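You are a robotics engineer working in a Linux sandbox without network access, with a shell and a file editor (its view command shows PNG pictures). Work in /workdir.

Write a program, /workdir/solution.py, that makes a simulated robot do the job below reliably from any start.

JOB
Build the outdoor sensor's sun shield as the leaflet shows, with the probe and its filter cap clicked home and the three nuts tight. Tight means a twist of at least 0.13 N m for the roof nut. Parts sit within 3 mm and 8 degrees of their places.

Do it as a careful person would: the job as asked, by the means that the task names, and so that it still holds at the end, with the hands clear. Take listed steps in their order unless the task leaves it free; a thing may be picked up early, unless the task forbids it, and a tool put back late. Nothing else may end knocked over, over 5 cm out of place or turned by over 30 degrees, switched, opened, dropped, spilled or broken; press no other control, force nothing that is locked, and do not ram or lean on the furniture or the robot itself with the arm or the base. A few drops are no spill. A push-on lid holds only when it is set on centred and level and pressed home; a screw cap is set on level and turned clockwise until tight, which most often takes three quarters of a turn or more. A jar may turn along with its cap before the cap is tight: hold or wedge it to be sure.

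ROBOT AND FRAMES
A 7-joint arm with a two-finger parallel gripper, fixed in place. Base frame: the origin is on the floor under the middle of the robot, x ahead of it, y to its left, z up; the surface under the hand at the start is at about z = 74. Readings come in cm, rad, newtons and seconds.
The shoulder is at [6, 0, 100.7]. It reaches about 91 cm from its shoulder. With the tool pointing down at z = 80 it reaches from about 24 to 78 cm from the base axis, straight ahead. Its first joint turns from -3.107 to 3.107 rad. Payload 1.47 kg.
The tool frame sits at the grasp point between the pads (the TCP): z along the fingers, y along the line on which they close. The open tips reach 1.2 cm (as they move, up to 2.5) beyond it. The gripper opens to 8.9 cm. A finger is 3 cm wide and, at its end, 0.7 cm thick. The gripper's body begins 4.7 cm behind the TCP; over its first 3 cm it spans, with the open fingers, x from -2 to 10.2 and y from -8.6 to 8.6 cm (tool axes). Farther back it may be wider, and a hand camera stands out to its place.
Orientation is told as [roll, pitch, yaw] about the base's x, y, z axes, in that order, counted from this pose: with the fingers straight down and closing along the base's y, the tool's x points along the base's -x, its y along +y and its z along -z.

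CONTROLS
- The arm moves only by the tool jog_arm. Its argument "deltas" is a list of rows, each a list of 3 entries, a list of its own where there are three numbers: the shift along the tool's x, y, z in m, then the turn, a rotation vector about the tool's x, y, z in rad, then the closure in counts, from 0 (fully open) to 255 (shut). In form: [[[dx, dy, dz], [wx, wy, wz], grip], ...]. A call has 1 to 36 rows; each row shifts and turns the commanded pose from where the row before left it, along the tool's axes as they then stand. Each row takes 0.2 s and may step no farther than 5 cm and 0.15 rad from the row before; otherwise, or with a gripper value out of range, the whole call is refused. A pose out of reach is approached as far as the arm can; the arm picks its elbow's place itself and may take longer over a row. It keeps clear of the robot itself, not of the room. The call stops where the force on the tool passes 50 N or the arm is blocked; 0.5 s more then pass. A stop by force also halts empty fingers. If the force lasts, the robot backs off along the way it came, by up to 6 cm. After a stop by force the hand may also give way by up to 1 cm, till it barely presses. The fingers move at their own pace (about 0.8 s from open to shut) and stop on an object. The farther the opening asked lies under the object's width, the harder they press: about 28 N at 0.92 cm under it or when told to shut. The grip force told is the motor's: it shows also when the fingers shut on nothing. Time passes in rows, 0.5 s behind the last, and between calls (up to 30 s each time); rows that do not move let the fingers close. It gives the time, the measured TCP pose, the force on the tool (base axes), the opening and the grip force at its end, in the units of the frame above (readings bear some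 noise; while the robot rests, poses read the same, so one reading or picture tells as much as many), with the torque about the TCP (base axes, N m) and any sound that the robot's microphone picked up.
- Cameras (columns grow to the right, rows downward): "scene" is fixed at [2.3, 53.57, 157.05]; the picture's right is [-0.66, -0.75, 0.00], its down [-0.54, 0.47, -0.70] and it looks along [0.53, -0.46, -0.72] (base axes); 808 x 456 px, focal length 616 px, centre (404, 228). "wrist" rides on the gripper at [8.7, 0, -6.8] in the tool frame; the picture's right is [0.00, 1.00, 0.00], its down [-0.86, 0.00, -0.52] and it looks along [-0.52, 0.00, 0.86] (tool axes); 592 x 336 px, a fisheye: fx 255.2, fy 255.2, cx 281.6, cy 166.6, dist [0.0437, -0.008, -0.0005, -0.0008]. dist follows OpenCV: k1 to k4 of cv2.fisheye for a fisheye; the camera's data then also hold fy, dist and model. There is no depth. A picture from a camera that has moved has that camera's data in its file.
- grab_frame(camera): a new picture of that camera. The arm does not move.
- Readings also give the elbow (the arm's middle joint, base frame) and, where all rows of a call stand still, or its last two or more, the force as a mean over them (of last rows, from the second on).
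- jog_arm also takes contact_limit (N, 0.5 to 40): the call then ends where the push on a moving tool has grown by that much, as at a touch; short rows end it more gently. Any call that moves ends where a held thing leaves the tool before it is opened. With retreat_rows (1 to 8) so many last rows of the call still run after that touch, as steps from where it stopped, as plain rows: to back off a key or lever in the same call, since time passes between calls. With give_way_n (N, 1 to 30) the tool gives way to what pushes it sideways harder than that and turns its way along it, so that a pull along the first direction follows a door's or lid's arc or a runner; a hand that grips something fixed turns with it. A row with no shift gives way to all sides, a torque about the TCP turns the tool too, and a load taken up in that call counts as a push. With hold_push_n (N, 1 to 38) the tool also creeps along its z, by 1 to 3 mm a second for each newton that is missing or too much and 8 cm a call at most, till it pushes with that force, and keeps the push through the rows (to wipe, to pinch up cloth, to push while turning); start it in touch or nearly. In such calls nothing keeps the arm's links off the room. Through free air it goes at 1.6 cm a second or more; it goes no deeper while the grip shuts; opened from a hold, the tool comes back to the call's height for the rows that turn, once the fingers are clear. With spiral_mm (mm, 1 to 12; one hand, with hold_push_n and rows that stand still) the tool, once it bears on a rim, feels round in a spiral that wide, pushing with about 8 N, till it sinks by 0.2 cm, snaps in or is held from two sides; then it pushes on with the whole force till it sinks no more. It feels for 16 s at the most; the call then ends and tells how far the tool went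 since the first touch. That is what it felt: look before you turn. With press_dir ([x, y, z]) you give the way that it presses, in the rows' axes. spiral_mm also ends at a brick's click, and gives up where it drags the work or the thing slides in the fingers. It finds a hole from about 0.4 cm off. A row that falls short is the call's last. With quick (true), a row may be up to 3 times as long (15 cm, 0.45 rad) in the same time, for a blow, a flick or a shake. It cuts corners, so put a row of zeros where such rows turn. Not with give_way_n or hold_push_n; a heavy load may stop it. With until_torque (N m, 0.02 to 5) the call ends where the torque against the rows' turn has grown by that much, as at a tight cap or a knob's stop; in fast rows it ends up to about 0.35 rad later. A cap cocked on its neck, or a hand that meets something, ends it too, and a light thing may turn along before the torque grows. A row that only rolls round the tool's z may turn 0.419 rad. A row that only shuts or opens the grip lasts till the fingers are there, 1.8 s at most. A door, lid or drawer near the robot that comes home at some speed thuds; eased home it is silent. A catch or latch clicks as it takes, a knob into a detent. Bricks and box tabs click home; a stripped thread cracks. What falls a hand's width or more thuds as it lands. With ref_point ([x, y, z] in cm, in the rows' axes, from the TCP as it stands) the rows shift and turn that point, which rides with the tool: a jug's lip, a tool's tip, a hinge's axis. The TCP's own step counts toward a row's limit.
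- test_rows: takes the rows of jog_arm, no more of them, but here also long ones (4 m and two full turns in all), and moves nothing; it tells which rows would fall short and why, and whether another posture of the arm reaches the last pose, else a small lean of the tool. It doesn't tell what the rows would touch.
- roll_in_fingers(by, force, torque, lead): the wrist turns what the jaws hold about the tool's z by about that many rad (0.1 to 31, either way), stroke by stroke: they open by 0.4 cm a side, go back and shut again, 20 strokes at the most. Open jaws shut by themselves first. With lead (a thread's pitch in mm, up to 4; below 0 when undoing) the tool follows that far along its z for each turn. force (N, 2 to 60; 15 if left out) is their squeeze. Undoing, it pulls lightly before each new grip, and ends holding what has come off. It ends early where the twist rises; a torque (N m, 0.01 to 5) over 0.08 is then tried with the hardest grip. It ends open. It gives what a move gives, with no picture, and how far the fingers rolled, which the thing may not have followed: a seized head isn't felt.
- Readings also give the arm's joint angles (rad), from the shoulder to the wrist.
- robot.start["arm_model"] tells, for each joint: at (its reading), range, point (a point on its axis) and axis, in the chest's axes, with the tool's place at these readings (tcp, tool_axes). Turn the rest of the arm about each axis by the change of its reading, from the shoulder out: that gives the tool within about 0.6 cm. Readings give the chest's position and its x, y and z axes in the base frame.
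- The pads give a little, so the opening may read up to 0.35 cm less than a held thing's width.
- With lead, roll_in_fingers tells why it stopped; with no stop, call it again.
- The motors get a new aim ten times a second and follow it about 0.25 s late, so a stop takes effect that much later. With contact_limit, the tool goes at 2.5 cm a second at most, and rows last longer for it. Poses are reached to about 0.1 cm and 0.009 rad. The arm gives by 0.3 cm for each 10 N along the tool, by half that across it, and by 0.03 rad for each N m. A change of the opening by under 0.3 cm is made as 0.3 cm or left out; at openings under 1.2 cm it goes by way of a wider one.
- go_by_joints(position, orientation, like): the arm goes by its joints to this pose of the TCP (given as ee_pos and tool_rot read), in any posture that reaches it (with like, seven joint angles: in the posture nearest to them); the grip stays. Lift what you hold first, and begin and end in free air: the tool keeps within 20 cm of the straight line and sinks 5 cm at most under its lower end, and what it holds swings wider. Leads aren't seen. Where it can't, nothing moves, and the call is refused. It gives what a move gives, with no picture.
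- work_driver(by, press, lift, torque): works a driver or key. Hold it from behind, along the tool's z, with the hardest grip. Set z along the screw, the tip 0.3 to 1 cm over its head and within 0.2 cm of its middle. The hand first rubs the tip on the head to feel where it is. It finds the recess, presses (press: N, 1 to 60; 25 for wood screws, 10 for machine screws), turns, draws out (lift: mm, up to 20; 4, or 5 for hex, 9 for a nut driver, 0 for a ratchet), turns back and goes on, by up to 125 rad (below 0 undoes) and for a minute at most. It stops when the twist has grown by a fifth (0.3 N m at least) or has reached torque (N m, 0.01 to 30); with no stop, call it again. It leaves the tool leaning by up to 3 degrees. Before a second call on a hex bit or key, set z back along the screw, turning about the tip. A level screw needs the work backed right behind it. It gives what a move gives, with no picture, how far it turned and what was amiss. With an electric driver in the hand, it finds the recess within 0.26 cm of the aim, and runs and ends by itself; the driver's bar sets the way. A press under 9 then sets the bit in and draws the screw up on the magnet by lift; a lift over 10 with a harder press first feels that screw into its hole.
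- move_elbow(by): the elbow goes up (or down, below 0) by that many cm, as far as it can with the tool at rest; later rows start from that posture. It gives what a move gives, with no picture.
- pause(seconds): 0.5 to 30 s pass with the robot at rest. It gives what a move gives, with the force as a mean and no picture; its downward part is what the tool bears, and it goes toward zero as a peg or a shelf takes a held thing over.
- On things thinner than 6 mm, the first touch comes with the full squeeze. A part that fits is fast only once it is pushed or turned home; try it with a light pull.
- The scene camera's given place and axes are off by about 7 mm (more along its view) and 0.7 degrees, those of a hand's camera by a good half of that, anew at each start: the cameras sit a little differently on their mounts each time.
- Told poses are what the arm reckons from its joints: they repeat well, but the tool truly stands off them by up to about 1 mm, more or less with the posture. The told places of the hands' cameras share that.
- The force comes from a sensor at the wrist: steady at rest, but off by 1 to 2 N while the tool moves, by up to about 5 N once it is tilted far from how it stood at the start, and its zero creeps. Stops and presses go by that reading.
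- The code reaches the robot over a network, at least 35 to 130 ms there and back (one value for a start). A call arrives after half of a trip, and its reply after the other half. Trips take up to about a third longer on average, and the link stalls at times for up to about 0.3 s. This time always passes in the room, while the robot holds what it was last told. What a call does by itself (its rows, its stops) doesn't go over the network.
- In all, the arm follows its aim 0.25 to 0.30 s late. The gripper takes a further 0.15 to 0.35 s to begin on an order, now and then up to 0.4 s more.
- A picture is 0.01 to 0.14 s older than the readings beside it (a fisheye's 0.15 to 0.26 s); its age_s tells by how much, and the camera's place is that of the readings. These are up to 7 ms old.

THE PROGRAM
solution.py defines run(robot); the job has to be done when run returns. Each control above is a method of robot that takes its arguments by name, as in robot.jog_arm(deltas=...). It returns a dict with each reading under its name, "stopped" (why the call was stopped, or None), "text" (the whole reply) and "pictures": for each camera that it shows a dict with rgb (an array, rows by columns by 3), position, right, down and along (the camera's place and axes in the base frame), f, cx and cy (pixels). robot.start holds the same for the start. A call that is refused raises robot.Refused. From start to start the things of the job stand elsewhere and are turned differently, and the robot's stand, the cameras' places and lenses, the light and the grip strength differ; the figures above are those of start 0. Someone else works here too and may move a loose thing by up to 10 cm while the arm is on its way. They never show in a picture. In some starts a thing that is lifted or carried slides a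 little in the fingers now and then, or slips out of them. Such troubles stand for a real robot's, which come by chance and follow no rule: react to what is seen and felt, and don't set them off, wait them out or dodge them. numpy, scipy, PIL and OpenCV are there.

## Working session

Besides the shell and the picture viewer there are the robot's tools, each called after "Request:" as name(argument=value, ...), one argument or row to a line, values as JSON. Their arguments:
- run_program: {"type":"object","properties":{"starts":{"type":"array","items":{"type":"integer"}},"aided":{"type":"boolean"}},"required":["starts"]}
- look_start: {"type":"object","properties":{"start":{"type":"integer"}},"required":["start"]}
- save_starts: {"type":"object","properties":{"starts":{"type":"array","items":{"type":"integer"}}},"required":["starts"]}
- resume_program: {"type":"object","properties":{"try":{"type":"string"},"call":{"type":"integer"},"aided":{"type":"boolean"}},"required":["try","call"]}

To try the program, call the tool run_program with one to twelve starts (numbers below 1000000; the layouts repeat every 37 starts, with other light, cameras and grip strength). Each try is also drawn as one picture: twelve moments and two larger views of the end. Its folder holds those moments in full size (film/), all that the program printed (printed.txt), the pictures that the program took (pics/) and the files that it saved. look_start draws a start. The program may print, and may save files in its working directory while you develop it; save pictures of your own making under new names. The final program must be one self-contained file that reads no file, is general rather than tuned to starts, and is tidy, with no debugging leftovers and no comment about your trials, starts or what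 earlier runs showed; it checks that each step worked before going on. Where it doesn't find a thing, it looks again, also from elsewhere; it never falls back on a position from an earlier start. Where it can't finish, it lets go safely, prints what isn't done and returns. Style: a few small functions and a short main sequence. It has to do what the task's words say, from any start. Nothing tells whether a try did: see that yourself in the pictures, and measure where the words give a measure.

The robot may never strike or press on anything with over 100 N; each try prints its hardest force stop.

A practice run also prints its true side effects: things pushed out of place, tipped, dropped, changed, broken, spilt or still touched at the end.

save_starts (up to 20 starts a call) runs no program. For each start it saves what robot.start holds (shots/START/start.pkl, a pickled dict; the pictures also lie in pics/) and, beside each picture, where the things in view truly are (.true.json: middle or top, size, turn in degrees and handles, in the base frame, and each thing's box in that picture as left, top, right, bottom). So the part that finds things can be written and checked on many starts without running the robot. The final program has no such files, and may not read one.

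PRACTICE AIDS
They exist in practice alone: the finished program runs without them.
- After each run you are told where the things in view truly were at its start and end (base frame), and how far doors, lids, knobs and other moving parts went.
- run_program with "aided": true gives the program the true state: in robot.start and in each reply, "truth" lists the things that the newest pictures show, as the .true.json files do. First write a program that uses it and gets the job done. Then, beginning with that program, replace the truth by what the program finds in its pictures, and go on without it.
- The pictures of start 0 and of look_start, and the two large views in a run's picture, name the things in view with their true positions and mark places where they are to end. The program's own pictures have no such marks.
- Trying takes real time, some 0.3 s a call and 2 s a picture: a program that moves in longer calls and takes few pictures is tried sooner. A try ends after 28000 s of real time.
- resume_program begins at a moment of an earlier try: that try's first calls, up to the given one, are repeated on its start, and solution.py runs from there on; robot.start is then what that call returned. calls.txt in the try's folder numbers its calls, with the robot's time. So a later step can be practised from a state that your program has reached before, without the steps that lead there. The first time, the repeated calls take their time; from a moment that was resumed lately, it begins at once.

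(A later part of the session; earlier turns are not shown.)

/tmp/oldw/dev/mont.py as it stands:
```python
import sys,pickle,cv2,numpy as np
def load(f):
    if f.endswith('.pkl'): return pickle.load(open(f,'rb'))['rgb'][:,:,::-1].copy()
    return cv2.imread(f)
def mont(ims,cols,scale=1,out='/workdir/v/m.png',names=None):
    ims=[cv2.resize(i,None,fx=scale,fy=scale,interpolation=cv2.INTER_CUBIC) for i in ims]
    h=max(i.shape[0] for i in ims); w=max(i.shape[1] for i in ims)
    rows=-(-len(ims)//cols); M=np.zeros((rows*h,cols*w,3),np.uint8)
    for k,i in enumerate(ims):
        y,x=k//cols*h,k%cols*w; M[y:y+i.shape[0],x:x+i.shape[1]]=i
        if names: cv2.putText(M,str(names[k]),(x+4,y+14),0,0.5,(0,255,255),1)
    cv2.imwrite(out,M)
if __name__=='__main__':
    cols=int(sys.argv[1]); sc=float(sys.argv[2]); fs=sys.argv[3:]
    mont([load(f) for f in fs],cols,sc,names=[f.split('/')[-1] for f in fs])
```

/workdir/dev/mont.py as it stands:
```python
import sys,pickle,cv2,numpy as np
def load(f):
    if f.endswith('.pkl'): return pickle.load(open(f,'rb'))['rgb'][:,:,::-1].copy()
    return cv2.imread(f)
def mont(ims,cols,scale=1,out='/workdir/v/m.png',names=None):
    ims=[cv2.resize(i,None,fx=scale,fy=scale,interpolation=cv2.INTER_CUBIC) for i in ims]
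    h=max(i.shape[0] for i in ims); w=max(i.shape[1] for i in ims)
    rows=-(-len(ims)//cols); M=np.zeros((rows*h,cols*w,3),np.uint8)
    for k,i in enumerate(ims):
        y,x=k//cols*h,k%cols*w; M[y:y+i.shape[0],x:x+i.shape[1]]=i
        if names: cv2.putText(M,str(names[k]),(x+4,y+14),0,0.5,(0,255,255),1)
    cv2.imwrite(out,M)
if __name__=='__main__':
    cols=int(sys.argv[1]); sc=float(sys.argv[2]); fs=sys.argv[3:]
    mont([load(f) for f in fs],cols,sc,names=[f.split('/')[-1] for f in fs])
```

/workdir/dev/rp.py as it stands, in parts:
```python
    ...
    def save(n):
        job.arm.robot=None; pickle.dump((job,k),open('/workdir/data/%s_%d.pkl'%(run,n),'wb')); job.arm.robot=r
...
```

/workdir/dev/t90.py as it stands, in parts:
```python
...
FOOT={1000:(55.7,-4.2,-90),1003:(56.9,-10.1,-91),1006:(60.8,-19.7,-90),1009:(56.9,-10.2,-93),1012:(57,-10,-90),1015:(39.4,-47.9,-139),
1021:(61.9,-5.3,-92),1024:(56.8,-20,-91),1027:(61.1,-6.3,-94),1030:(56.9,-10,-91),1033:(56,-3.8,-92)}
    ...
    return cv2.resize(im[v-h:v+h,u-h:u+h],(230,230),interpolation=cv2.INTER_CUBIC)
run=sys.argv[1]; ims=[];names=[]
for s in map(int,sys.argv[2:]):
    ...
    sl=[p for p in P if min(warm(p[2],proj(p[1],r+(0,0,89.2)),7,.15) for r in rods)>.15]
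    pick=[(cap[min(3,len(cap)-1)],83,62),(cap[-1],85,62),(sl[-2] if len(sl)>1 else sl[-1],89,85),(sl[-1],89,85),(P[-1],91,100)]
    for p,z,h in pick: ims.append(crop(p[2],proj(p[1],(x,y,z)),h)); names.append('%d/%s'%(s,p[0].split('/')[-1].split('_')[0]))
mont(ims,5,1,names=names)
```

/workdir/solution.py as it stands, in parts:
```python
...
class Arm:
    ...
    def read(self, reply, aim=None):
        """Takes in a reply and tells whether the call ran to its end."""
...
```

Request:
run_program(
  starts=[1018,1001,1004,1007,1010,1013,1016,1019,1022,1025,1028],
  aided=false,
)

```text
start 1018: the program ran to its end; ended at 1636 s after 687 calls; force stops 0; side effects: none; picture: runs/032_start1018/film.png
truly, at the start (base frame, cm): shield foot middle [62.0, -15.0, 82.9], turned -90.0 degrees; louvre ring middle [59.0, 5.0, 76.2], turned -76.0 degrees; louvre ring middle [59.0, 18.7, 76.2], turned -122.0 degrees; louvre ring middle [72.5, 5.0, 76.2], turned -49.0 degrees; louvre ring middle [59.0, -35.0, 76.2], turned -99.0 degrees; louvre ring middle [59.0, -48.7, 76.2], turned -63.0 degrees; louvre ring middle [72.5, 18.7, 76.2], turned -138.0 degrees; shut louvre middle [72.5, -48.7, 76.2], turned -70.0 degrees; roof sleeve middle [55.5, -5.0, 75.9], turned -90.0 degrees; roof sleeve middle [60.5, -5.0, 75.9], turned -90.0 degrees; roof sleeve middle [65.5, -5.0, 75.9], turned -90.0 degrees; shield roof middle [72.5, -35.0, 76.2], turned -107.0 degrees; sensor probe middle [72.0, -25.0, 78.3], turned -90.0 degrees; filter cap middle [71.6, -20.5, 75.8], turned 64.0 degrees; roof nut middle [55.5, -25.0, 76.1], turned -90.0 degrees; roof nut middle [51.1, -23.9, 75.1], turned -6.0 degrees
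truly, at the end (base frame, cm): shield foot middle [61.9, -15.2, 82.9], turned -94.0 degrees; louvre ring middle [61.9, -15.2, 79.6], turned -94.0 degrees; louvre ring middle [61.9, -15.2, 82.8], turned 146.0 degrees; louvre ring middle [61.8, -15.3, 81.2], turned -94.0 degrees; louvre ring middle [61.9, -15.2, 78.0], turned -94.0 degrees; louvre ring middle [61.9, -15.2, 84.4], turned -94.0 degrees; louvre ring middle [61.9, -15.2, 86.0], turned 147.0 degrees; shield roof middle [61.9, -15.2, 90.2], turned -93.0 degrees; roof nut middle [60.4, -12.3, 91.3], turned 22.0 degrees; roof nut middle [60.1, -17.9, 91.3], turned 112.0 degrees; roof nut middle [65.1, -15.4, 91.3], turned 79.0 degrees; sun shield board middle [68.0, -15.0, 75.1], turned -90.0 degrees; sun shield leaflet middle [95.3, -13.0, 87.3], turned -90.0 degrees
nut: it holds a twist of 0.170 N m
nut: it holds a twist of 0.250 N m
nut: it holds a twist of 0.210 N m
The sun shield is built.

start 1001: the program ran to its end; ended at 1539 s after 654 calls; force stops 0; side effects: none; picture: runs/032_start1001/film.png
truly, at the start (base frame, cm): shield foot middle [57.0, -10.0, 82.9], turned -90.0 degrees; louvre ring middle [54.0, 10.0, 76.2], turned -76.0 degrees; louvre ring middle [54.0, 23.7, 76.2], turned -122.0 degrees; louvre ring middle [67.5, 10.0, 76.2], turned -49.0 degrees; louvre ring middle [54.0, -30.0, 76.2], turned -99.0 degrees; louvre ring middle [54.0, -43.7, 76.2], turned -63.0 degrees; louvre ring middle [67.5, 23.7, 76.2], turned -138.0 degrees; shut louvre middle [67.5, -43.7, 76.2], turned -70.0 degrees; roof sleeve middle [50.5, 0.0, 75.9], turned -90.0 degrees; roof sleeve middle [55.5, 0.0, 75.9], turned -90.0 degrees; roof sleeve middle [60.5, 0.0,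 75.9], turned -90.0 degrees; shield roof middle [67.5, -30.0, 76.2], turned -107.0 degrees; sensor probe middle [67.0, -20.0, 78.3], turned -90.0 degrees; filter cap middle [70.6, -14.6, 75.8], turned 2.0 degrees; roof nut middle [46.2, -20.3, 75.1], turned 177.0 degrees; roof nut middle [55.5, -20.0, 76.1], turned -90.0 degrees
truly, at the end (base frame, cm): shield foot middle [57.0, -10.0, 82.9], turned -90.0 degrees; louvre ring middle [57.0, -10.0, 78.0], turned 150.0 degrees; louvre ring middle [57.0, -10.0, 82.8], turned 150.0 degrees; louvre ring middle [57.0, -9.9, 81.2], turned -90.0 degrees; louvre ring middle [57.0, -10.0, 79.6], turned -90.0 degrees; louvre ring middle [57.0, -10.1, 84.4], turned -90.0 degrees; louvre ring middle [57.0, -10.0, 86.0], turned 150.0 degrees; shield roof middle [57.0, -10.0, 90.2], turned -90.0 degrees; roof nut middle [55.3, -12.8, 91.3], turned -65.0 degrees; roof nut middle [60.2, -10.0, 91.3], turned 20.0 degrees; roof nut middle [55.4, -7.2, 91.3], turned -88.0 degrees; sun shield board middle [63.0, -10.0, 75.1], turned -90.0 degrees; sun shield leaflet middle [90.0, -10.0, 87.3], turned -90.0 degrees
nut: it holds a twist of 0.200 N m
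nut: it holds a twist of 0.190 N m
nut: it holds a twist of 0.210 N m
The sun shield is built.

start 1004: the program ran to its end; ended at 1612 s after 659 calls; force stops 0; side effects: none; picture: runs/032_start1004/film.png
truly, at the start (base frame, cm): shield foot middle [60.7, -3.1, 82.9], turned -89.0 degrees; louvre ring middle [57.5, 16.8, 76.2], turned -75.0 degrees; louvre ring middle [57.4, 30.5, 76.2], turned -121.0 degrees; louvre ring middle [71.0, 17.0, 76.2], turned -48.0 degrees; louvre ring middle [57.9, -23.2, 76.2], turned -98.0 degrees; louvre ring middle [58.0, -36.9, 76.2], turned -62.0 degrees; louvre ring middle [70.9, 30.7, 76.2], turned -137.0 degrees; shut louvre middle [80.3, -39.9, 76.2], turned 40.0 degrees; roof sleeve middle [54.1, 6.8, 75.9], turned -89.0 degrees; roof sleeve middle [51.9, 2.0, 75.9], turned -140.0 degrees; roof sleeve middle [64.1, 6.9, 75.9], turned -89.0 degrees; shield roof middle [71.4, -23.0, 76.2], turned -106.0 degrees; sensor probe middle [70.8, -13.0, 78.3], turned -89.0 degrees; filter cap middle [77.0, -2.4, 75.8], turned -88.0 degrees; roof nut middle [54.3, -13.2, 76.1], turned -89.0 degrees; roof nut middle [59.3, -13.1, 76.1], turned -89.0 degrees
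truly, at the end (base frame, cm): shield foot middle [60.6, -3.2, 82.9], turned -90.0 degrees; louvre ring middle [60.7, -3.2, 79.6], turned 149.0 degrees; louvre ring middle [60.5, -3.1, 82.8], turned 149.0 degrees; louvre ring middle [60.6, -3.1, 81.2], turned -91.0 degrees; louvre ring middle [60.6, -3.2, 78.0], turned -91.0 degrees; louvre ring middle [60.6, -3.2, 84.4], turned -91.0 degrees; louvre ring middle [60.6, -3.2, 86.0], turned 149.0 degrees; shield roof middle [60.6, -3.2, 90.2], turned -91.0 degrees; roof nut middle [59.0, -6.0, 91.3], turned 76.0 degrees; roof nut middle [63.9, -3.2, 91.3], turned -16.0 degrees; roof nut middle [59.0, -0.3, 91.3], turned -43.0 degrees; sun shield board middle [66.7, -3.1, 75.1], turned -89.0 degrees; sun shield leaflet middle [94.6, -3.5, 87.3], turned -91.0 degrees
nut: it holds a twist of 0.190 N m
nut: it holds a twist of 0.210 N m
nut: it holds a twist of 0.170 N m
The sun shield is built.

start 1007: the program ran to its end; ended at 1567 s after 659 calls; force stops 0; side effects: none; picture: runs/032_start1007/film.png
truly, at the start (base frame, cm): shield foot middle [56.8, -11.3, 82.9], turned -90.0 degrees; louvre ring middle [53.7, 8.7, 76.2], turned -76.0 degrees; louvre ring middle [53.6, 22.4, 76.2], turned -122.0 degrees; louvre ring middle [67.2, 8.7, 76.2], turned -49.0 degrees; louvre ring middle [53.9, -31.3, 76.2], turned -99.0 degrees; louvre ring middle [54.0, -45.0, 76.2], turned -63.0 degrees; louvre ring middle [67.1, 22.4, 76.2], turned -138.0 degrees; shut louvre middle [67.5, -44.9, 76.2], turned -70.0 degrees; roof sleeve middle [46.0, -1.5, 74.9], turned 123.0 degrees; roof sleeve middle [55.2, -1.3, 75.9], turned -90.0 degrees; roof sleeve middle [76.8, 15.9, 75.9], turned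 158.0 degrees; shield roof middle [67.4, -31.2, 76.2], turned -107.0 degrees; sensor probe middle [66.8, -21.3, 78.3], turned -90.0 degrees; filter cap middle [71.1, -17.6, 75.8], turned -13.0 degrees; roof nut middle [50.3, -21.3, 76.1], turned -90.0 degrees; roof nut middle [55.3, -21.3, 76.1], turned -90.0 degrees
truly, at the end (base frame, cm): shield foot middle [56.7, -11.3, 82.9], turned -92.0 degrees; louvre ring middle [56.7, -11.3, 79.6], turned -92.0 degrees; louvre ring middle [56.7, -11.3, 82.8], turned 147.0 degrees; louvre ring middle [56.6, -11.3, 81.2], turned -92.0 degrees; louvre ring middle [56.7, -11.4, 78.0], turned -92.0 degrees; louvre ring middle [56.7, -11.3, 84.4], turned -93.0 degrees; louvre ring middle [56.7, -11.3, 86.0], turned 147.0 degrees; shut louvre middle [56.6, -11.3, 87.6], turned 147.0 degrees; shield roof middle [56.6, -11.3, 90.2], turned -93.0 degrees; roof nut middle [54.9, -14.0, 91.3], turned 73.0 degrees; roof nut middle [55.1, -8.4, 91.3], turned -58.0 degrees; roof nut middle [59.9, -11.4, 91.3], turned -43.0 degrees; sun shield board middle [62.8, -11.3, 75.1], turned -90.0 degrees; sun shield leaflet middle [90.0, -10.0, 87.3], turned -90.0 degrees
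nut: it holds a twist of 0.190 N m
nut: it holds a twist of 0.180 N m
nut: it holds a twist of 0.210 N m
The sun shield is built.

start 1010: the program ran to its end; ended at 273 s after 139 calls; force stops 0; side effects: none; picture: runs/032_start1010/film.png
truly, at the start (base frame, cm): shield foot middle [60.9, -9.7, 82.9], turned -91.0 degrees; louvre ring middle [58.1, 10.4, 76.2], turned -77.0 degrees; louvre ring middle [58.3, 24.1, 76.2], turned -123.0 degrees; louvre ring middle [71.6, 10.2, 76.2], turned -50.0 degrees; louvre ring middle [57.7, -29.6, 76.2], turned -100.0 degrees; louvre ring middle [57.5, -43.3, 76.2], turned -64.0 degrees; louvre ring middle [71.8, 23.9, 76.2], turned -139.0 degrees; shut louvre middle [71.0, -43.5, 76.2], turned -71.0 degrees; roof sleeve middle [54.5, 0.4, 75.9], turned -91.0 degrees; roof sleeve middle [59.5, 0.3, 75.9], turned -91.0 degrees; roof sleeve middle [64.5, 0.3, 75.9], turned -91.0 degrees; shield roof middle [71.2, -29.8, 76.2], turned -108.0 degrees; sensor probe middle [70.8, -19.8, 78.3], turned -91.0 degrees; filter cap middle [73.9, -8.5, 75.8], turned 110.0 degrees; roof nut middle [54.3, -19.6, 76.1], turned -91.0 degrees; roof nut middle [59.3, -19.7, 76.1], turned -91.0 degrees
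truly, at the end (base frame, cm): shield foot middle [60.9, -9.7, 82.9], turned -90.0 degrees; louvre ring middle [58.1, 10.4, 76.2], turned -77.0 degrees; louvre ring middle [58.3, 24.1, 76.2], turned -123.0 degrees; louvre ring middle [71.6, 10.2, 76.2], turned -50.0 degrees; louvre ring middle [57.7, -29.6, 76.2], turned -100.0 degrees; louvre ring middle [57.5, -43.3, 76.2], turned -64.0 degrees; louvre ring middle [71.8, 23.9, 76.2], turned -139.0 degrees; shut louvre middle [71.0, -43.5, 76.2], turned -71.0 degrees; roof sleeve middle [54.5, 0.4, 75.9], turned -91.0 degrees; roof sleeve middle [59.5, 0.3, 75.9], turned -91.0 degrees; roof sleeve middle [64.5, 0.3, 75.9], turned -91.0 degrees; shield roof middle [71.2, -29.8, 76.2], turned -108.0 degrees; sensor probe middle [60.7, -9.7, 80.1], turned -105.0 degrees; filter cap middle [57.8, -9.6, 77.9], turned -20.0 degrees; roof nut middle [54.3, -19.6, 76.1], turned -91.0 degrees; roof nut middle [59.3, -19.7, 76.1], turned -91.0 degrees
Stopped, as the cap does not go home. Not fitted: cap, ring, ring, ring, ring, ring, ring, shut louvre, sleeve, sleeve, sleeve, roof, nut, nut, nut

start 1013: the program ran to its end; ended at 1641 s after 663 calls; force stops 0; side effects: none; picture: runs/032_start1013/film.png
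truly, at the start (base frame, cm): shield foot middle [57.0, 10.0, 82.9], turned -90.0 degrees; louvre ring middle [54.0, 30.0, 76.2], turned -76.0 degrees; louvre ring middle [54.0, 43.7, 76.2], turned -122.0 degrees; louvre ring middle [67.5, 30.0, 76.2], turned -49.0 degrees; louvre ring middle [54.0, -10.0, 76.2], turned -99.0 degrees; louvre ring middle [54.0, -23.7, 76.2], turned -63.0 degrees; louvre ring middle [67.5, 43.7, 76.2], turned -138.0 degrees; shut louvre middle [67.5, -23.7, 76.2], turned -70.0 degrees; roof sleeve middle [50.5, 20.0, 75.9], turned -90.0 degrees; roof sleeve middle [46.3, 9.0, 74.9], turned 28.0 degrees; roof sleeve middle [60.5, 20.0, 75.9], turned -90.0 degrees; shield roof middle [67.5, -10.0, 76.2], turned -107.0 degrees; sensor probe middle [67.0, 0.0, 78.3], turned -90.0 degrees; filter cap middle [76.0, 19.6, 75.8], turned 109.0 degrees; roof nut middle [50.5, 0.0, 76.1], turned -90.0 degrees; roof nut middle [46.1, 0.9, 75.1], turned 176.0 degrees
truly, at the end (base frame, cm): shield foot middle [56.9, 9.9, 82.9], turned -92.0 degrees; louvre ring middle [56.8, 10.0, 79.6], turned -92.0 degrees; louvre ring middle [56.8, 9.9, 84.4], turned -93.0 degrees; louvre ring middle [56.8, 10.0, 81.2], turned 28.0 degrees; louvre ring middle [56.8, 10.0, 78.0], turned -93.0 degrees; louvre ring middle [56.9, 9.9, 82.8], turned 28.0 degrees; louvre ring middle [56.8, 9.9, 86.0], turned 27.0 degrees; shut louvre middle [56.8, 10.0, 87.6], turned 28.0 degrees; shield roof middle [56.9, 10.0, 90.2], turned -93.0 degrees; roof nut middle [55.4, 12.8, 91.3], turned 27.0 degrees; roof nut middle [55.1, 7.2, 91.3], turned -65.0 degrees; roof nut middle [60.1, 9.8, 91.3], turned -50.0 degrees; sun shield board middle [63.0, 10.0, 75.1],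 turned -90.0 degrees; sun shield leaflet middle [90.0, 10.0, 87.3], turned -90.0 degrees
cap: it is not where it was; looking again
nut: it holds a twist of 0.170 N m
nut: it holds a twist of 0.220 N m
nut: it holds a twist of 0.170 N m
The sun shield is built.

start 1016: the program ran to its end; ended at 1692 s after 698 calls; force stops 0; side effects: none; picture: runs/032_start1016/film.png
truly, at the start (base frame, cm): shield foot middle [57.0, -15.0, 82.9], turned -90.0 degrees; louvre ring middle [54.0, 5.0, 76.2], turned -76.0 degrees; louvre ring middle [54.0, 18.7, 76.2], turned -122.0 degrees; louvre ring middle [67.5, 5.0, 76.2], turned -49.0 degrees; louvre ring middle [54.0, -35.0, 76.2], turned -99.0 degrees; louvre ring middle [54.0, -48.7, 76.2], turned -63.0 degrees; louvre ring middle [67.5, 18.7, 76.2], turned -138.0 degrees; shut louvre middle [74.9, -50.6, 76.2], turned 97.0 degrees; roof sleeve middle [46.1, -6.1, 74.6], turned 88.0 degrees; roof sleeve middle [55.5, -5.0, 75.9], turned -90.0 degrees; roof sleeve middle [46.0, -18.6, 74.9], turned -46.0 degrees; shield roof middle [67.5, -35.0, 76.2], turned -107.0 degrees; sensor probe middle [67.0, -25.0, 78.3], turned -90.0 degrees; filter cap middle [71.9, -17.6, 75.8], turned -112.0 degrees; roof nut middle [46.2, -11.6, 75.1], turned -4.0 degrees; roof nut middle [55.5, -25.0, 76.1], turned -90.0 degrees
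truly, at the end (base frame, cm): shield foot middle [57.0, -15.0, 82.9], turned -90.0 degrees; louvre ring middle [56.9, -15.1, 79.6], turned -91.0 degrees; louvre ring middle [56.9, -15.0, 82.8], turned 149.0 degrees; louvre ring middle [57.0, -15.1, 81.2], turned -91.0 degrees; louvre ring middle [57.0, -15.0, 78.0], turned -91.0 degrees; louvre ring middle [57.0, -15.1, 84.4], turned -90.0 degrees; louvre ring middle [57.0, -15.1, 86.0], turned 150.0 degrees; shut louvre middle [56.9, -15.0, 87.6], turned -90.0 degrees; shield roof middle [57.0, -15.0, 90.2], turned -90.0 degrees; roof nut middle [55.3, -17.9, 91.3], turned -103.0 degrees; roof nut middle [60.2, -15.1, 91.3], turned 20.0 degrees; roof nut middle [55.4, -12.2, 91.3], turned -88.0 degrees; sun shield board middle [63.0, -15.0, 75.1], turned -90.0 degrees; sun shield leaflet middle [90.0, -15.0, 87.3], turned -90.0 degrees
sleeve: it slipped out of the fingers; looking again
nut: it holds a twist of 0.170 N m
nut: it holds a twist of 0.240 N m
nut: it holds a twist of 0.200 N m
The sun shield is built.

start 1019: the program ran to its end; ended at 1680 s after 711 calls; force stops 0; side effects: none; picture: runs/032_start1019/film.png
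truly, at the start (base frame, cm): shield foot middle [57.0, -5.0, 82.9], turned -90.0 degrees; louvre ring middle [54.0, 15.0, 76.2], turned -76.0 degrees; louvre ring middle [54.0, 28.7, 76.2], turned -122.0 degrees; louvre ring middle [67.5, 15.0, 76.2], turned -49.0 degrees; louvre ring middle [54.0, -25.0, 76.2], turned -99.0 degrees; louvre ring middle [54.0, -38.7, 76.2], turned -63.0 degrees; louvre ring middle [67.5, 28.7, 76.2], turned -138.0 degrees; shut louvre middle [67.5, -38.7, 76.2], turned -70.0 degrees; roof sleeve middle [45.1, -8.0, 74.6], turned 96.0 degrees; roof sleeve middle [46.4, -14.1, 74.9], turned -157.0 degrees; roof sleeve middle [60.5, 5.0, 75.9], turned -90.0 degrees; shield roof middle [67.5, -25.0, 76.2], turned -107.0 degrees; sensor probe middle [67.0, -15.0, 78.3], turned -90.0 degrees; filter cap middle [75.5, -10.9, 75.8], turned 67.0 degrees; roof nut middle [50.5, -15.0, 76.1], turned -90.0 degrees; roof nut middle [55.5, -15.0, 76.1], turned -90.0 degrees
truly, at the end (base frame, cm): shield foot middle [56.9, -5.2, 82.9], turned -92.0 degrees; louvre ring middle [56.9, -5.1, 78.0], turned 148.0 degrees; louvre ring middle [57.0, -5.1, 82.8], turned 148.0 degrees; louvre ring middle [57.0, -5.1, 81.2], turned -92.0 degrees; louvre ring middle [56.9, -5.2, 79.6], turned -93.0 degrees; louvre ring middle [56.9, -5.1, 84.4], turned -92.0 degrees; louvre ring middle [56.9, -5.1, 86.0], turned 147.0 degrees; shield roof middle [57.0, -5.1, 90.2], turned -92.0 degrees; roof nut middle [55.2, -7.9, 91.3], turned 72.0 degrees; roof nut middle [60.2, -5.3, 91.3], turned 18.0 degrees; roof nut middle [55.4, -2.3, 91.3], turned -83.0 degrees; sun shield board middle [63.0, -5.0, 75.1], turned -90.0 degrees; sun shield leaflet middle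 [90.0, -5.0, 87.3], turned -90.0 degrees
sleeve: the fingers met something; looking again
nut: it holds a twist of 0.210 N m
nut: it holds a twist of 0.200 N m
nut: it holds a twist of 0.170 N m
The sun shield is built.

start 1022: the program ran to its end; ended at 1650 s after 715 calls; force stops 0; side effects: none; picture: runs/032_start1022/film.png
truly, at the start (base frame, cm): shield foot middle [57.0, 0.0, 82.9], turned -90.0 degrees; louvre ring middle [54.0, 20.0, 76.2], turned -76.0 degrees; louvre ring middle [54.0, 33.7, 76.2], turned -122.0 degrees; louvre ring middle [67.5, 20.0, 76.2], turned -49.0 degrees; louvre ring middle [54.0, -20.0, 76.2], turned -99.0 degrees; louvre ring middle [54.0, -33.7, 76.2], turned -63.0 degrees; louvre ring middle [67.5, 33.7, 76.2], turned -138.0 degrees; shut louvre middle [74.4, -36.1, 76.2], turned 179.0 degrees; roof sleeve middle [50.5, 10.0, 75.9], turned -90.0 degrees; roof sleeve middle [55.5, 10.0, 75.9], turned -90.0 degrees; roof sleeve middle [60.5, 10.0, 75.9], turned -90.0 degrees; shield roof middle [67.5, -20.0, 76.2], turned -107.0 degrees; sensor probe middle [67.0, -10.0, 78.3], turned -90.0 degrees; filter cap middle [73.8, 4.3, 75.8], turned 64.0 degrees; roof nut middle [46.0, -9.9, 75.1], turned -30.0 degrees; roof nut middle [55.5, -10.0, 76.1], turned -90.0 degrees
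truly, at the end (base frame, cm): shield foot middle [57.0, 0.1, 82.9], turned -93.0 degrees; louvre ring middle [57.0, 0.1, 78.0], turned 147.0 degrees; louvre ring middle [56.9, 0.1, 82.8], turned 147.0 degrees; louvre ring middle [56.9, 0.2, 81.2], turned -93.0 degrees; louvre ring middle [56.9, 0.2, 79.6], turned -93.0 degrees; louvre ring middle [56.9, 0.2, 84.4], turned 27.0 degrees; louvre ring middle [56.9, 0.1, 86.0], turned 147.0 degrees; shield roof middle [56.9, 0.2, 90.2], turned 27.0 degrees; roof nut middle [55.2, -2.6, 91.3], turned 90.0 degrees; roof nut middle [60.2, 0.0, 91.3], turned 18.0 degrees; roof nut middle [55.5, 3.0, 91.3], turned -84.0 degrees; sun shield board middle [63.0, 0.0, 75.1], turned -90.0 degrees; sun shield leaflet middle [90.0, 0.0, 87.3], turned -90.0 degrees
cap: it slipped out of the fingers; looking again
nut: it holds a twist of 0.170 N m
nut: it holds a twist of 0.230 N m
nut: it holds a twist of 0.190 N m
The sun shield is built.

start 1025: the program ran to its end; ended at 1613 s after 695 calls; force stops 0; side effects: none; picture: runs/032_start1025/film.png
truly, at the start (base frame, cm): shield foot middle [57.0, -10.0, 82.9], turned -90.0 degrees; louvre ring middle [54.0, 10.0, 76.2], turned -76.0 degrees; louvre ring middle [54.0, 23.7, 76.2], turned -122.0 degrees; louvre ring middle [67.5, 10.0, 76.2], turned -49.0 degrees; louvre ring middle [54.0, -30.0, 76.2], turned -99.0 degrees; louvre ring middle [54.0, -43.7, 76.2], turned -63.0 degrees; louvre ring middle [67.5, 23.7, 76.2], turned -138.0 degrees; shut louvre middle [75.3, -47.3, 76.2], turned 166.0 degrees; roof sleeve middle [47.6, -4.6, 75.9], turned 164.0 degrees; roof sleeve middle [44.7, -16.3, 74.6], turned -82.0 degrees; roof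 sleeve middle [60.5, 0.0, 75.9], turned -90.0 degrees; shield roof middle [67.5, -30.0, 76.2], turned -107.0 degrees; sensor probe middle [67.0, -20.0, 78.3], turned -90.0 degrees; filter cap middle [70.2, -10.4, 75.8], turned -14.0 degrees; roof nut middle [46.2, -20.1, 75.1], turned 51.0 degrees; roof nut middle [55.5, -20.0, 76.1], turned -90.0 degrees
truly, at the end (base frame, cm): shield foot middle [57.0, -10.1, 82.9], turned -91.0 degrees; louvre ring middle [56.9, -10.2, 78.0], turned -91.0 degrees; louvre ring middle [57.1, -10.2, 82.8], turned 149.0 degrees; louvre ring middle [57.0, -10.1, 81.2], turned -90.0 degrees; louvre ring middle [57.0, -10.1, 79.6], turned -91.0 degrees; louvre ring middle [57.0, -10.2, 84.4], turned -91.0 degrees; louvre ring middle [57.0, -10.2, 86.0], turned 149.0 degrees; shield roof middle [57.0, -10.2, 90.2], turned -91.0 degrees; roof nut middle [55.3, -12.9, 91.3], turned 170.0 degrees; roof nut middle [60.2, -10.2, 91.3], turned 23.0 degrees; roof nut middle [55.4, -7.3, 91.3], turned -84.0 degrees; sun shield board middle [63.0, -10.0, 75.1], turned -90.0 degrees; sun shield leaflet middle [90.0, -10.0, 87.3], turned -90.0 degrees
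ring: it is not where it was; looking again
nut: it holds a twist of 0.170 N m
nut: it holds a twist of 0.190 N m
nut: it holds a twist of 0.220 N m
The sun shield is built.

start 1028: the program ran to its end; ended at 1625 s after 670 calls; force stops 0; side effects: none; picture: runs/032_start1028/film.png
truly, at the start (base frame, cm): shield foot middle [62.0, -5.0, 82.9], turned -90.0 degrees; louvre ring middle [59.0, 15.0, 76.2], turned -76.0 degrees; louvre ring middle [59.0, 28.7, 76.2], turned -122.0 degrees; louvre ring middle [72.5, 15.0, 76.2], turned -49.0 degrees; louvre ring middle [59.0, -25.0, 76.2], turned -99.0 degrees; louvre ring middle [59.0, -38.7, 76.2], turned -63.0 degrees; louvre ring middle [79.9, 33.4, 76.0], turned 90.0 degrees; shut louvre middle [72.5, -38.7, 76.2], turned -70.0 degrees; roof sleeve middle [51.2, -7.3, 74.9], turned 149.0 degrees; roof sleeve middle [50.3, -11.9, 74.9], turned 22.0 degrees; roof sleeve middle [65.5, 5.0, 75.9], turned -90.0 degrees; shield roof middle [72.5, -25.0, 76.2], turned -107.0 degrees; sensor probe middle [72.0, -15.0, 78.3], turned -90.0 degrees; filter cap middle [72.7, 0.3, 75.8], turned 130.0 degrees; roof nut middle [55.5, -15.0, 76.1], turned -90.0 degrees; roof nut middle [60.5, -15.0, 76.1], turned -90.0 degrees
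truly, at the end (base frame, cm): shield foot middle [62.0, -5.1, 82.9], turned -91.0 degrees; louvre ring middle [62.0, -5.0, 79.6], turned 151.0 degrees; louvre ring middle [62.0, -5.1, 82.8], turned 150.0 degrees; louvre ring middle [62.0, -5.0, 81.2], turned -91.0 degrees; louvre ring middle [62.0, -5.1, 78.0], turned -90.0 degrees; louvre ring middle [62.1, -5.1, 84.4], turned -90.0 degrees; louvre ring middle [62.0, -5.1, 86.0], turned -90.0 degrees; shut louvre middle [62.0, -5.1, 87.6], turned -90.0 degrees; shield roof middle [62.0, -5.1, 90.2], turned -91.0 degrees; roof nut middle [60.3, -7.9, 91.3], turned 77.0 degrees; roof nut middle [65.2, -5.1, 91.3], turned 24.0 degrees; roof nut middle [60.4, -2.2, 91.3], turned -56.0 degrees; sun shield board middle [68.0, -5.0, 75.1], turned -90.0 degrees; sun shield leaflet middle [95.0, -5.0, 87.3], turned -90.0 degrees
nut: it holds a twist of 0.180 N m
nut: it holds a twist of 0.190 N m
nut: it holds a twist of 0.210 N m
The sun shield is built.
```

```bash
cd /workdir
cmp solution.py old/final032.py && cmp solution.py runs/032_start1001/solution.py && echo same
python3 - <<'E'
s=open('dev/t90.py').read()
s=s.replace("run=sys.argv[1];","""if sys.argv[1]=='032': FOOT={1018:(61.9,-15.2,-94),1001:(57,-10,-90),1004:(60.6,-3.2,-90),1007:(56.7,-11.3,-92),1013:(56.9,9.9,-92),1016:(57,-15,-90),1019:(56.9,-5.2,-92),1022:(57,.1,-93),1025:(57,-10.1,-91),1028:(62,-5.1,-91)}
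run=sys.argv[1];""")
s=s.replace("pick=[(cap[min(3,len(cap)-1)],83,62),(cap[-1],85,62),(sl[-2] if len(sl)>1 else sl[-1],89,85),(sl[-1],89,85),(P[-1],91,100)]","cap=[p for p in cap if P.index(p) is not None and int(p[0].split('/')[-1].split('_')[0])<330] if 0 else [p for p in cap if int(p[0].split('/')[-1].split('_')[0])<340]\n    pick=[(cap[min(3,len(cap)-1)],83,62),(cap[-1],84,62),(sl[-1],89,85),(P[-1],91,100)]").replace("mont(ims,5","mont(ims,4")
open('dev/t90.py','w').write(s)
E
python3 dev/t90.py 032 1018 1001 1004 1007 1013 && cp v/m.png v/a.png && python3 dev/t90.py 032 1016 1019 1022 1025 1028 && cp v/m.png v/b.png
ls runs/032_start1010/pics/*.png | xargs -n1 basename | tr '\n' ' '; echo; awk 'NR>84{printf "%s:%s:%s ",$1,$2,substr($4,1,3)}' runs/032_start1010/calls.txt
```

```text
same
000_scene.png 000_wrist.png 002_wrist.png 005_wrist.png 007_wrist.png 010_wrist.png 012_wrist.png 015_wrist.png 017_wrist.png 020_wrist.png 024_wrist.png 026_wrist.png 035_wrist.png 046_wrist.png 051_wrist.png 055_wrist.png 070_wrist.png 075_wrist.png 077_wrist.png 082_wrist.png 093_wrist.png 100_wrist.png 104_wrist.png 161_wrist.png 
85:202.1:gra 86:203.9:jog 87:205.0:jog 88:205.8:jog 89:206.6:jog 90:207.5:jog 91:210.1:jog 92:211.3:jog 93:212.6:jog 94:213.8:jog 95:215.0:jog 96:216.2:jog 97:217.2:jog 98:218.4:jog 99:219.7:jog 100:220.9:jog 101:222.1:jog 102:223.3:jog 103:224.5:jog 104:225.8:jog 105:227.0:jog 106:228.2:jog 107:229.6:jog 108:230.8:jog 109:233.7:jog 110:234.9:jog 111:235.7:jog 112:237.2:jog 113:238.4:jog 114:239.6:jog 115:240.8:jog 116:242.0:jog 117:243.2:jog 118:244.5:jog 119:245.7:jog 120:246.6:jog 121:248.1:jog 122:249.5:jog 123:250.3:jog 124:251.1:jog 125:251.9:jog 126:253.6:jog 127:255.6:jog 128:256.8:jog 129:258.0:jog 130:259.3:jog 131:260.5:jog 132:261.7:jog 133:262.9:jog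 134:263.7:jog 135:265.0:jog 136:268.0:jog 137:268.0:gra 138:272.7:jog 
```

View /workdir/v/a.png

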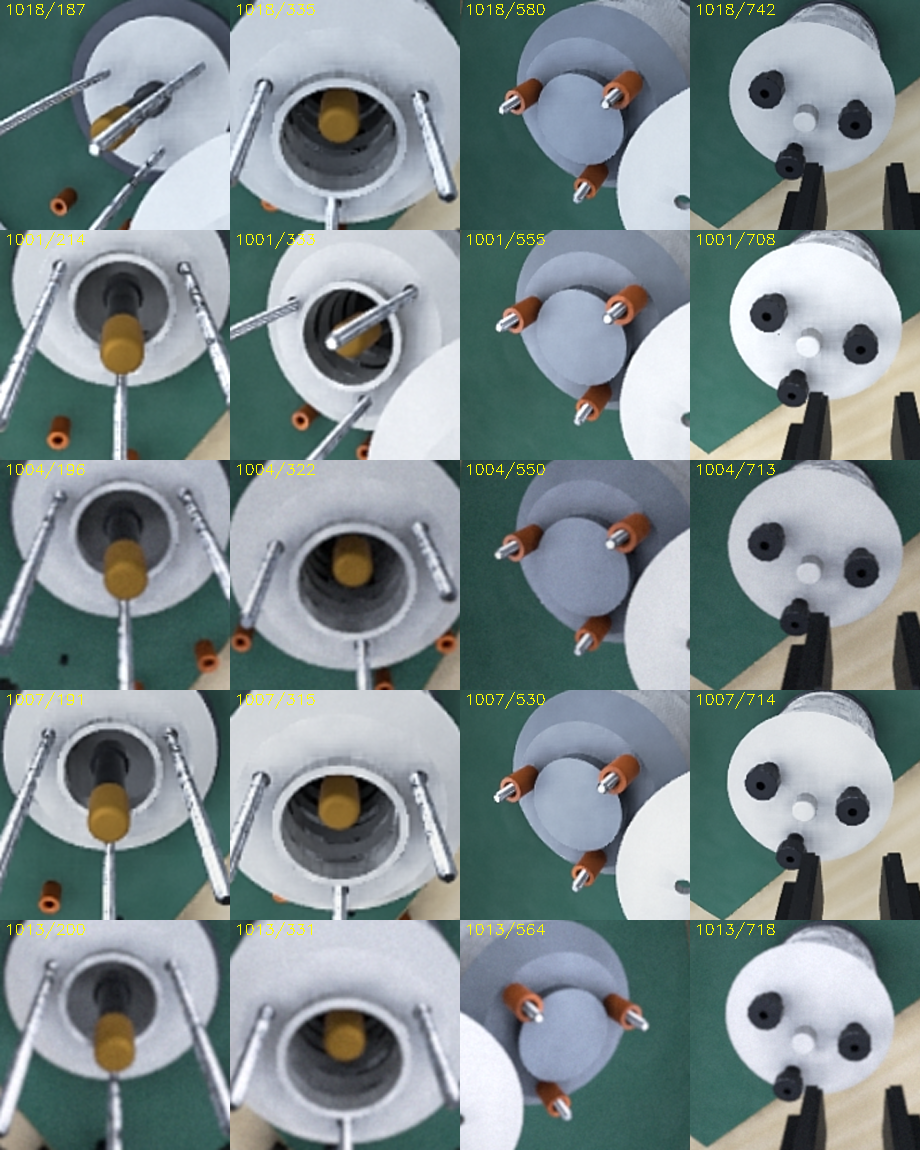

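View /workdir/v/b.png

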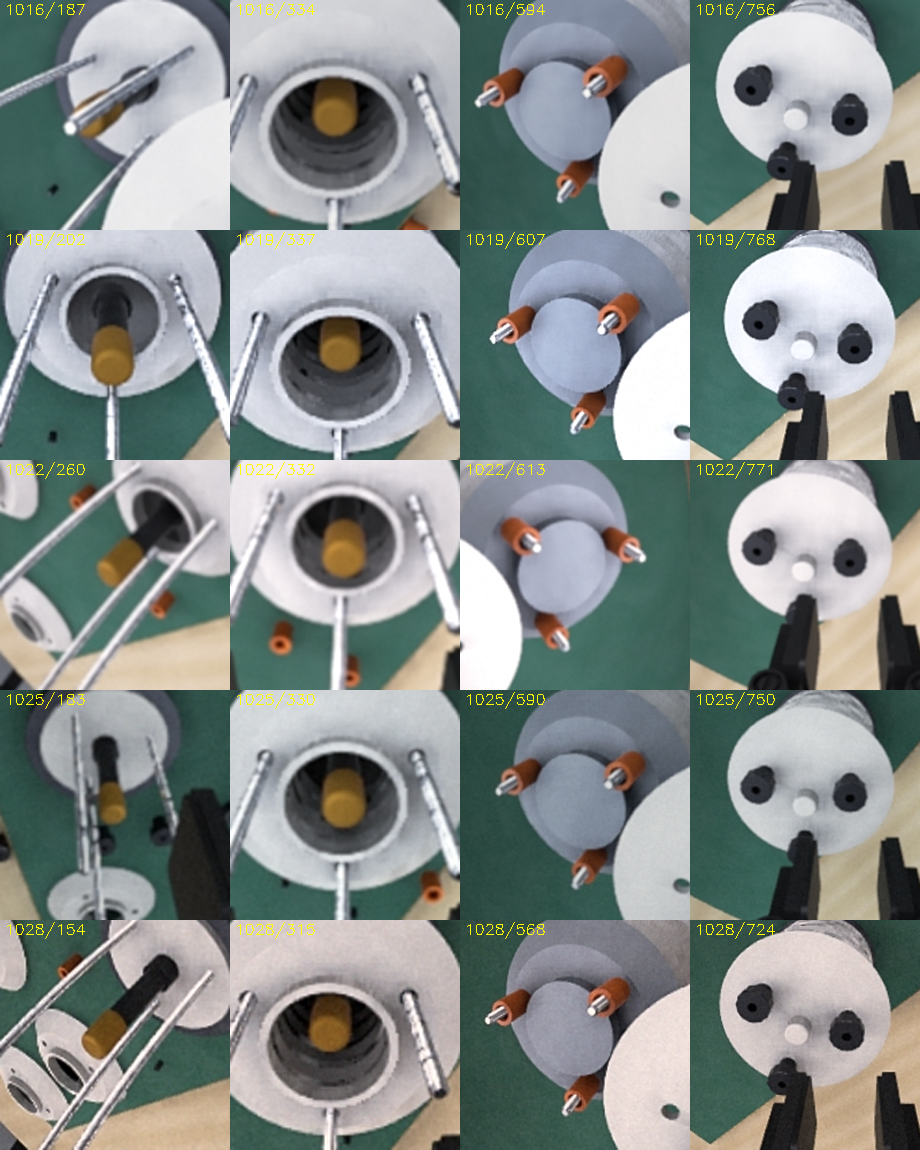

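View /workdir/runs/032_start1010/film.png

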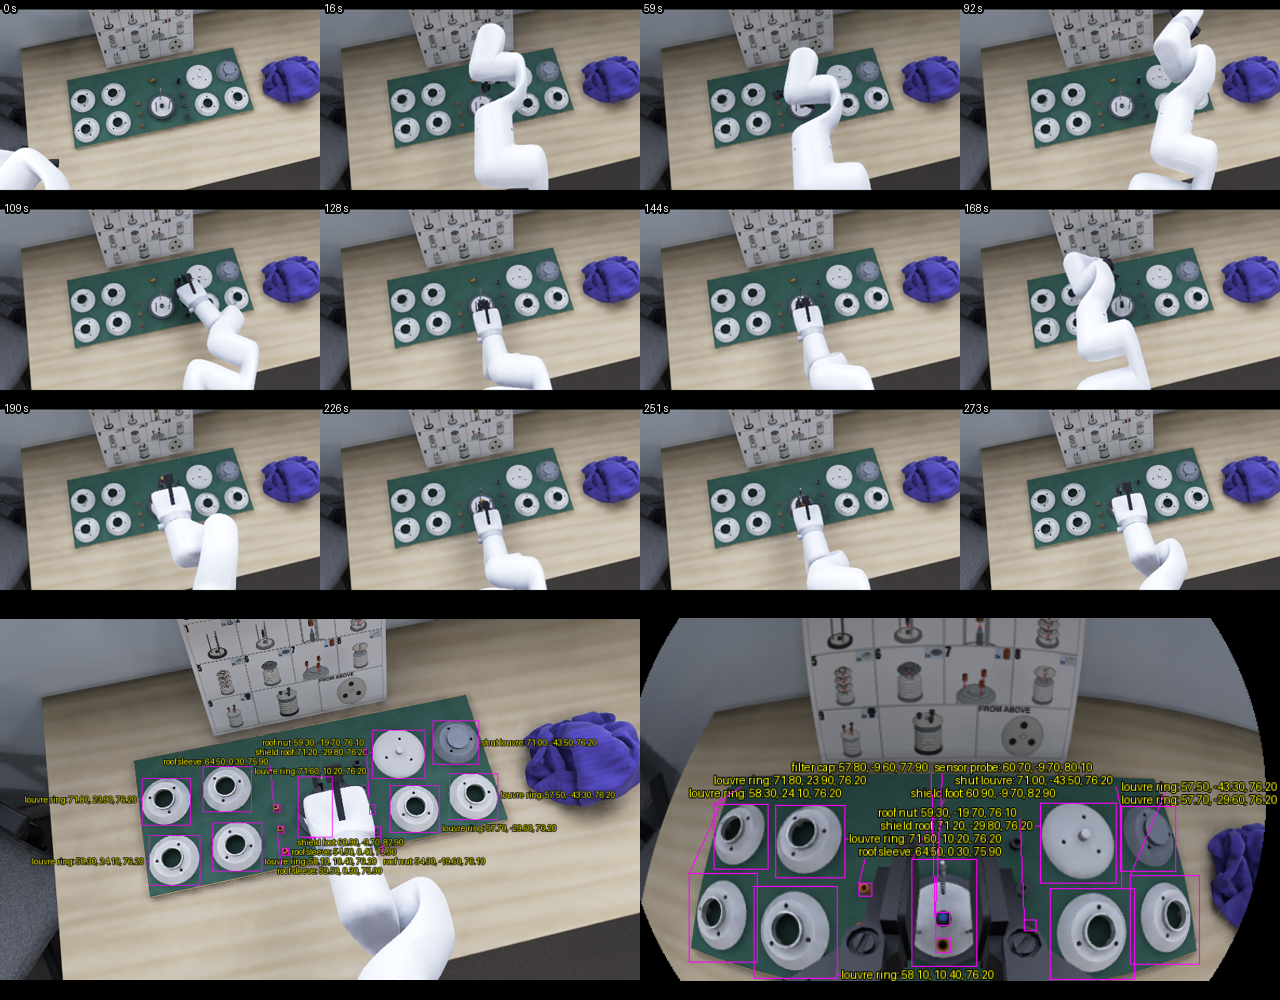

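```bash
cd /workdir && cmp solution.py old/final032.py && echo "identical to tested build" && python3 -m py_compile solution.py && echo compiles && wc -l solution.py && grep -nE "open\(|pickle|np\.load|imread|imwrite|\.save\(|truth|aided" solution.py | head -20; echo ---; cat runs/032_start1010/printed.txt | tail -20; echo ---; ls runs/032_start1010/pics | tail -30
```

```text
identical to tested build
compiles
1604 solution.py
---
Stopped, as the cap does not go home. Not fitted: cap, ring, ring, ring, ring, ring, ring, shut louvre, sleeve, sleeve, sleeve, roof, nut, nut, nut
---
020_wrist.json
020_wrist.png
024_wrist.json
024_wrist.png
026_wrist.json
026_wrist.png
035_wrist.json
035_wrist.png
046_wrist.json
046_wrist.png
051_wrist.json
051_wrist.png
055_wrist.json
055_wrist.png
070_wrist.json
070_wrist.png
075_wrist.json
075_wrist.png
077_wrist.json
077_wrist.png
082_wrist.json
082_wrist.png
093_wrist.json
093_wrist.png
100_wrist.json
100_wrist.png
104_wrist.json
104_wrist.png
161_wrist.json
161_wrist.png
```

```bash
cd /workdir && python3 - <<'E'
from PIL import Image, ImageDraw
names=['075','077','082','093','100','104','161']
ims=[Image.open(f'runs/032_start1010/pics/{n}_wrist.png').convert('RGB') for n in names]
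w,h=ims[0].size
S=Image.new('RGB',(w*3,h*3))
for i,(n,im) in enumerate(zip(names,ims)):
    ImageDraw.Draw(im).text((5,5),n,fill=(255,0,0))
    S.paste(im,((i%3)*w,(i//3)*h))
S.save('/tmp/f1010.png')
E
sed -n 80,170p runs/032_start1010/calls.txt | cut -c1-220
```

```text
80 190.2 s jog_arm
81 196.9 s jog_arm
82 196.9 s grab_frame
83 198.5 s jog_arm
84 202.1 s jog_arm
85 202.1 s grab_frame
86 203.9 s jog_arm
87 205.0 s jog_arm
88 205.8 s jog_arm
89 206.6 s jog_arm
90 207.5 s jog_arm
91 210.1 s jog_arm
92 211.3 s jog_arm
93 212.6 s jog_arm
94 213.8 s jog_arm
95 215.0 s jog_arm
96 216.2 s jog_arm
97 217.2 s jog_arm
98 218.4 s jog_arm
99 219.7 s jog_arm
100 220.9 s jog_arm
101 222.1 s jog_arm
102 223.3 s jog_arm
103 224.5 s jog_arm
104 225.8 s jog_arm
105 227.0 s jog_arm
106 228.2 s jog_arm
107 229.6 s jog_arm
108 230.8 s jog_arm
109 233.7 s jog_arm
110 234.9 s jog_arm
111 235.7 s jog_arm
112 237.2 s jog_arm
113 238.4 s jog_arm
114 239.6 s jog_arm
115 240.8 s jog_arm
116 242.0 s jog_arm
117 243.2 s jog_arm
118 244.5 s jog_arm
119 245.7 s jog_arm
120 246.6 s jog_arm
121 248.1 s jog_arm
122 249.5 s jog_arm
123 250.3 s jog_arm
124 251.1 s jog_arm
125 251.9 s jog_arm
126 253.6 s jog_arm
127 255.6 s jog_arm
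128 256.8 s jog_arm
129 258.0 s jog_arm
130 259.3 s jog_arm
131 260.5 s jog_arm
132 261.7 s jog_arm
133 262.9 s jog_arm
134 263.7 s jog_arm
135 265.0 s jog_arm
136 268.0 s jog_arm
137 268.0 s grab_frame
138 272.7 s jog_arm
```

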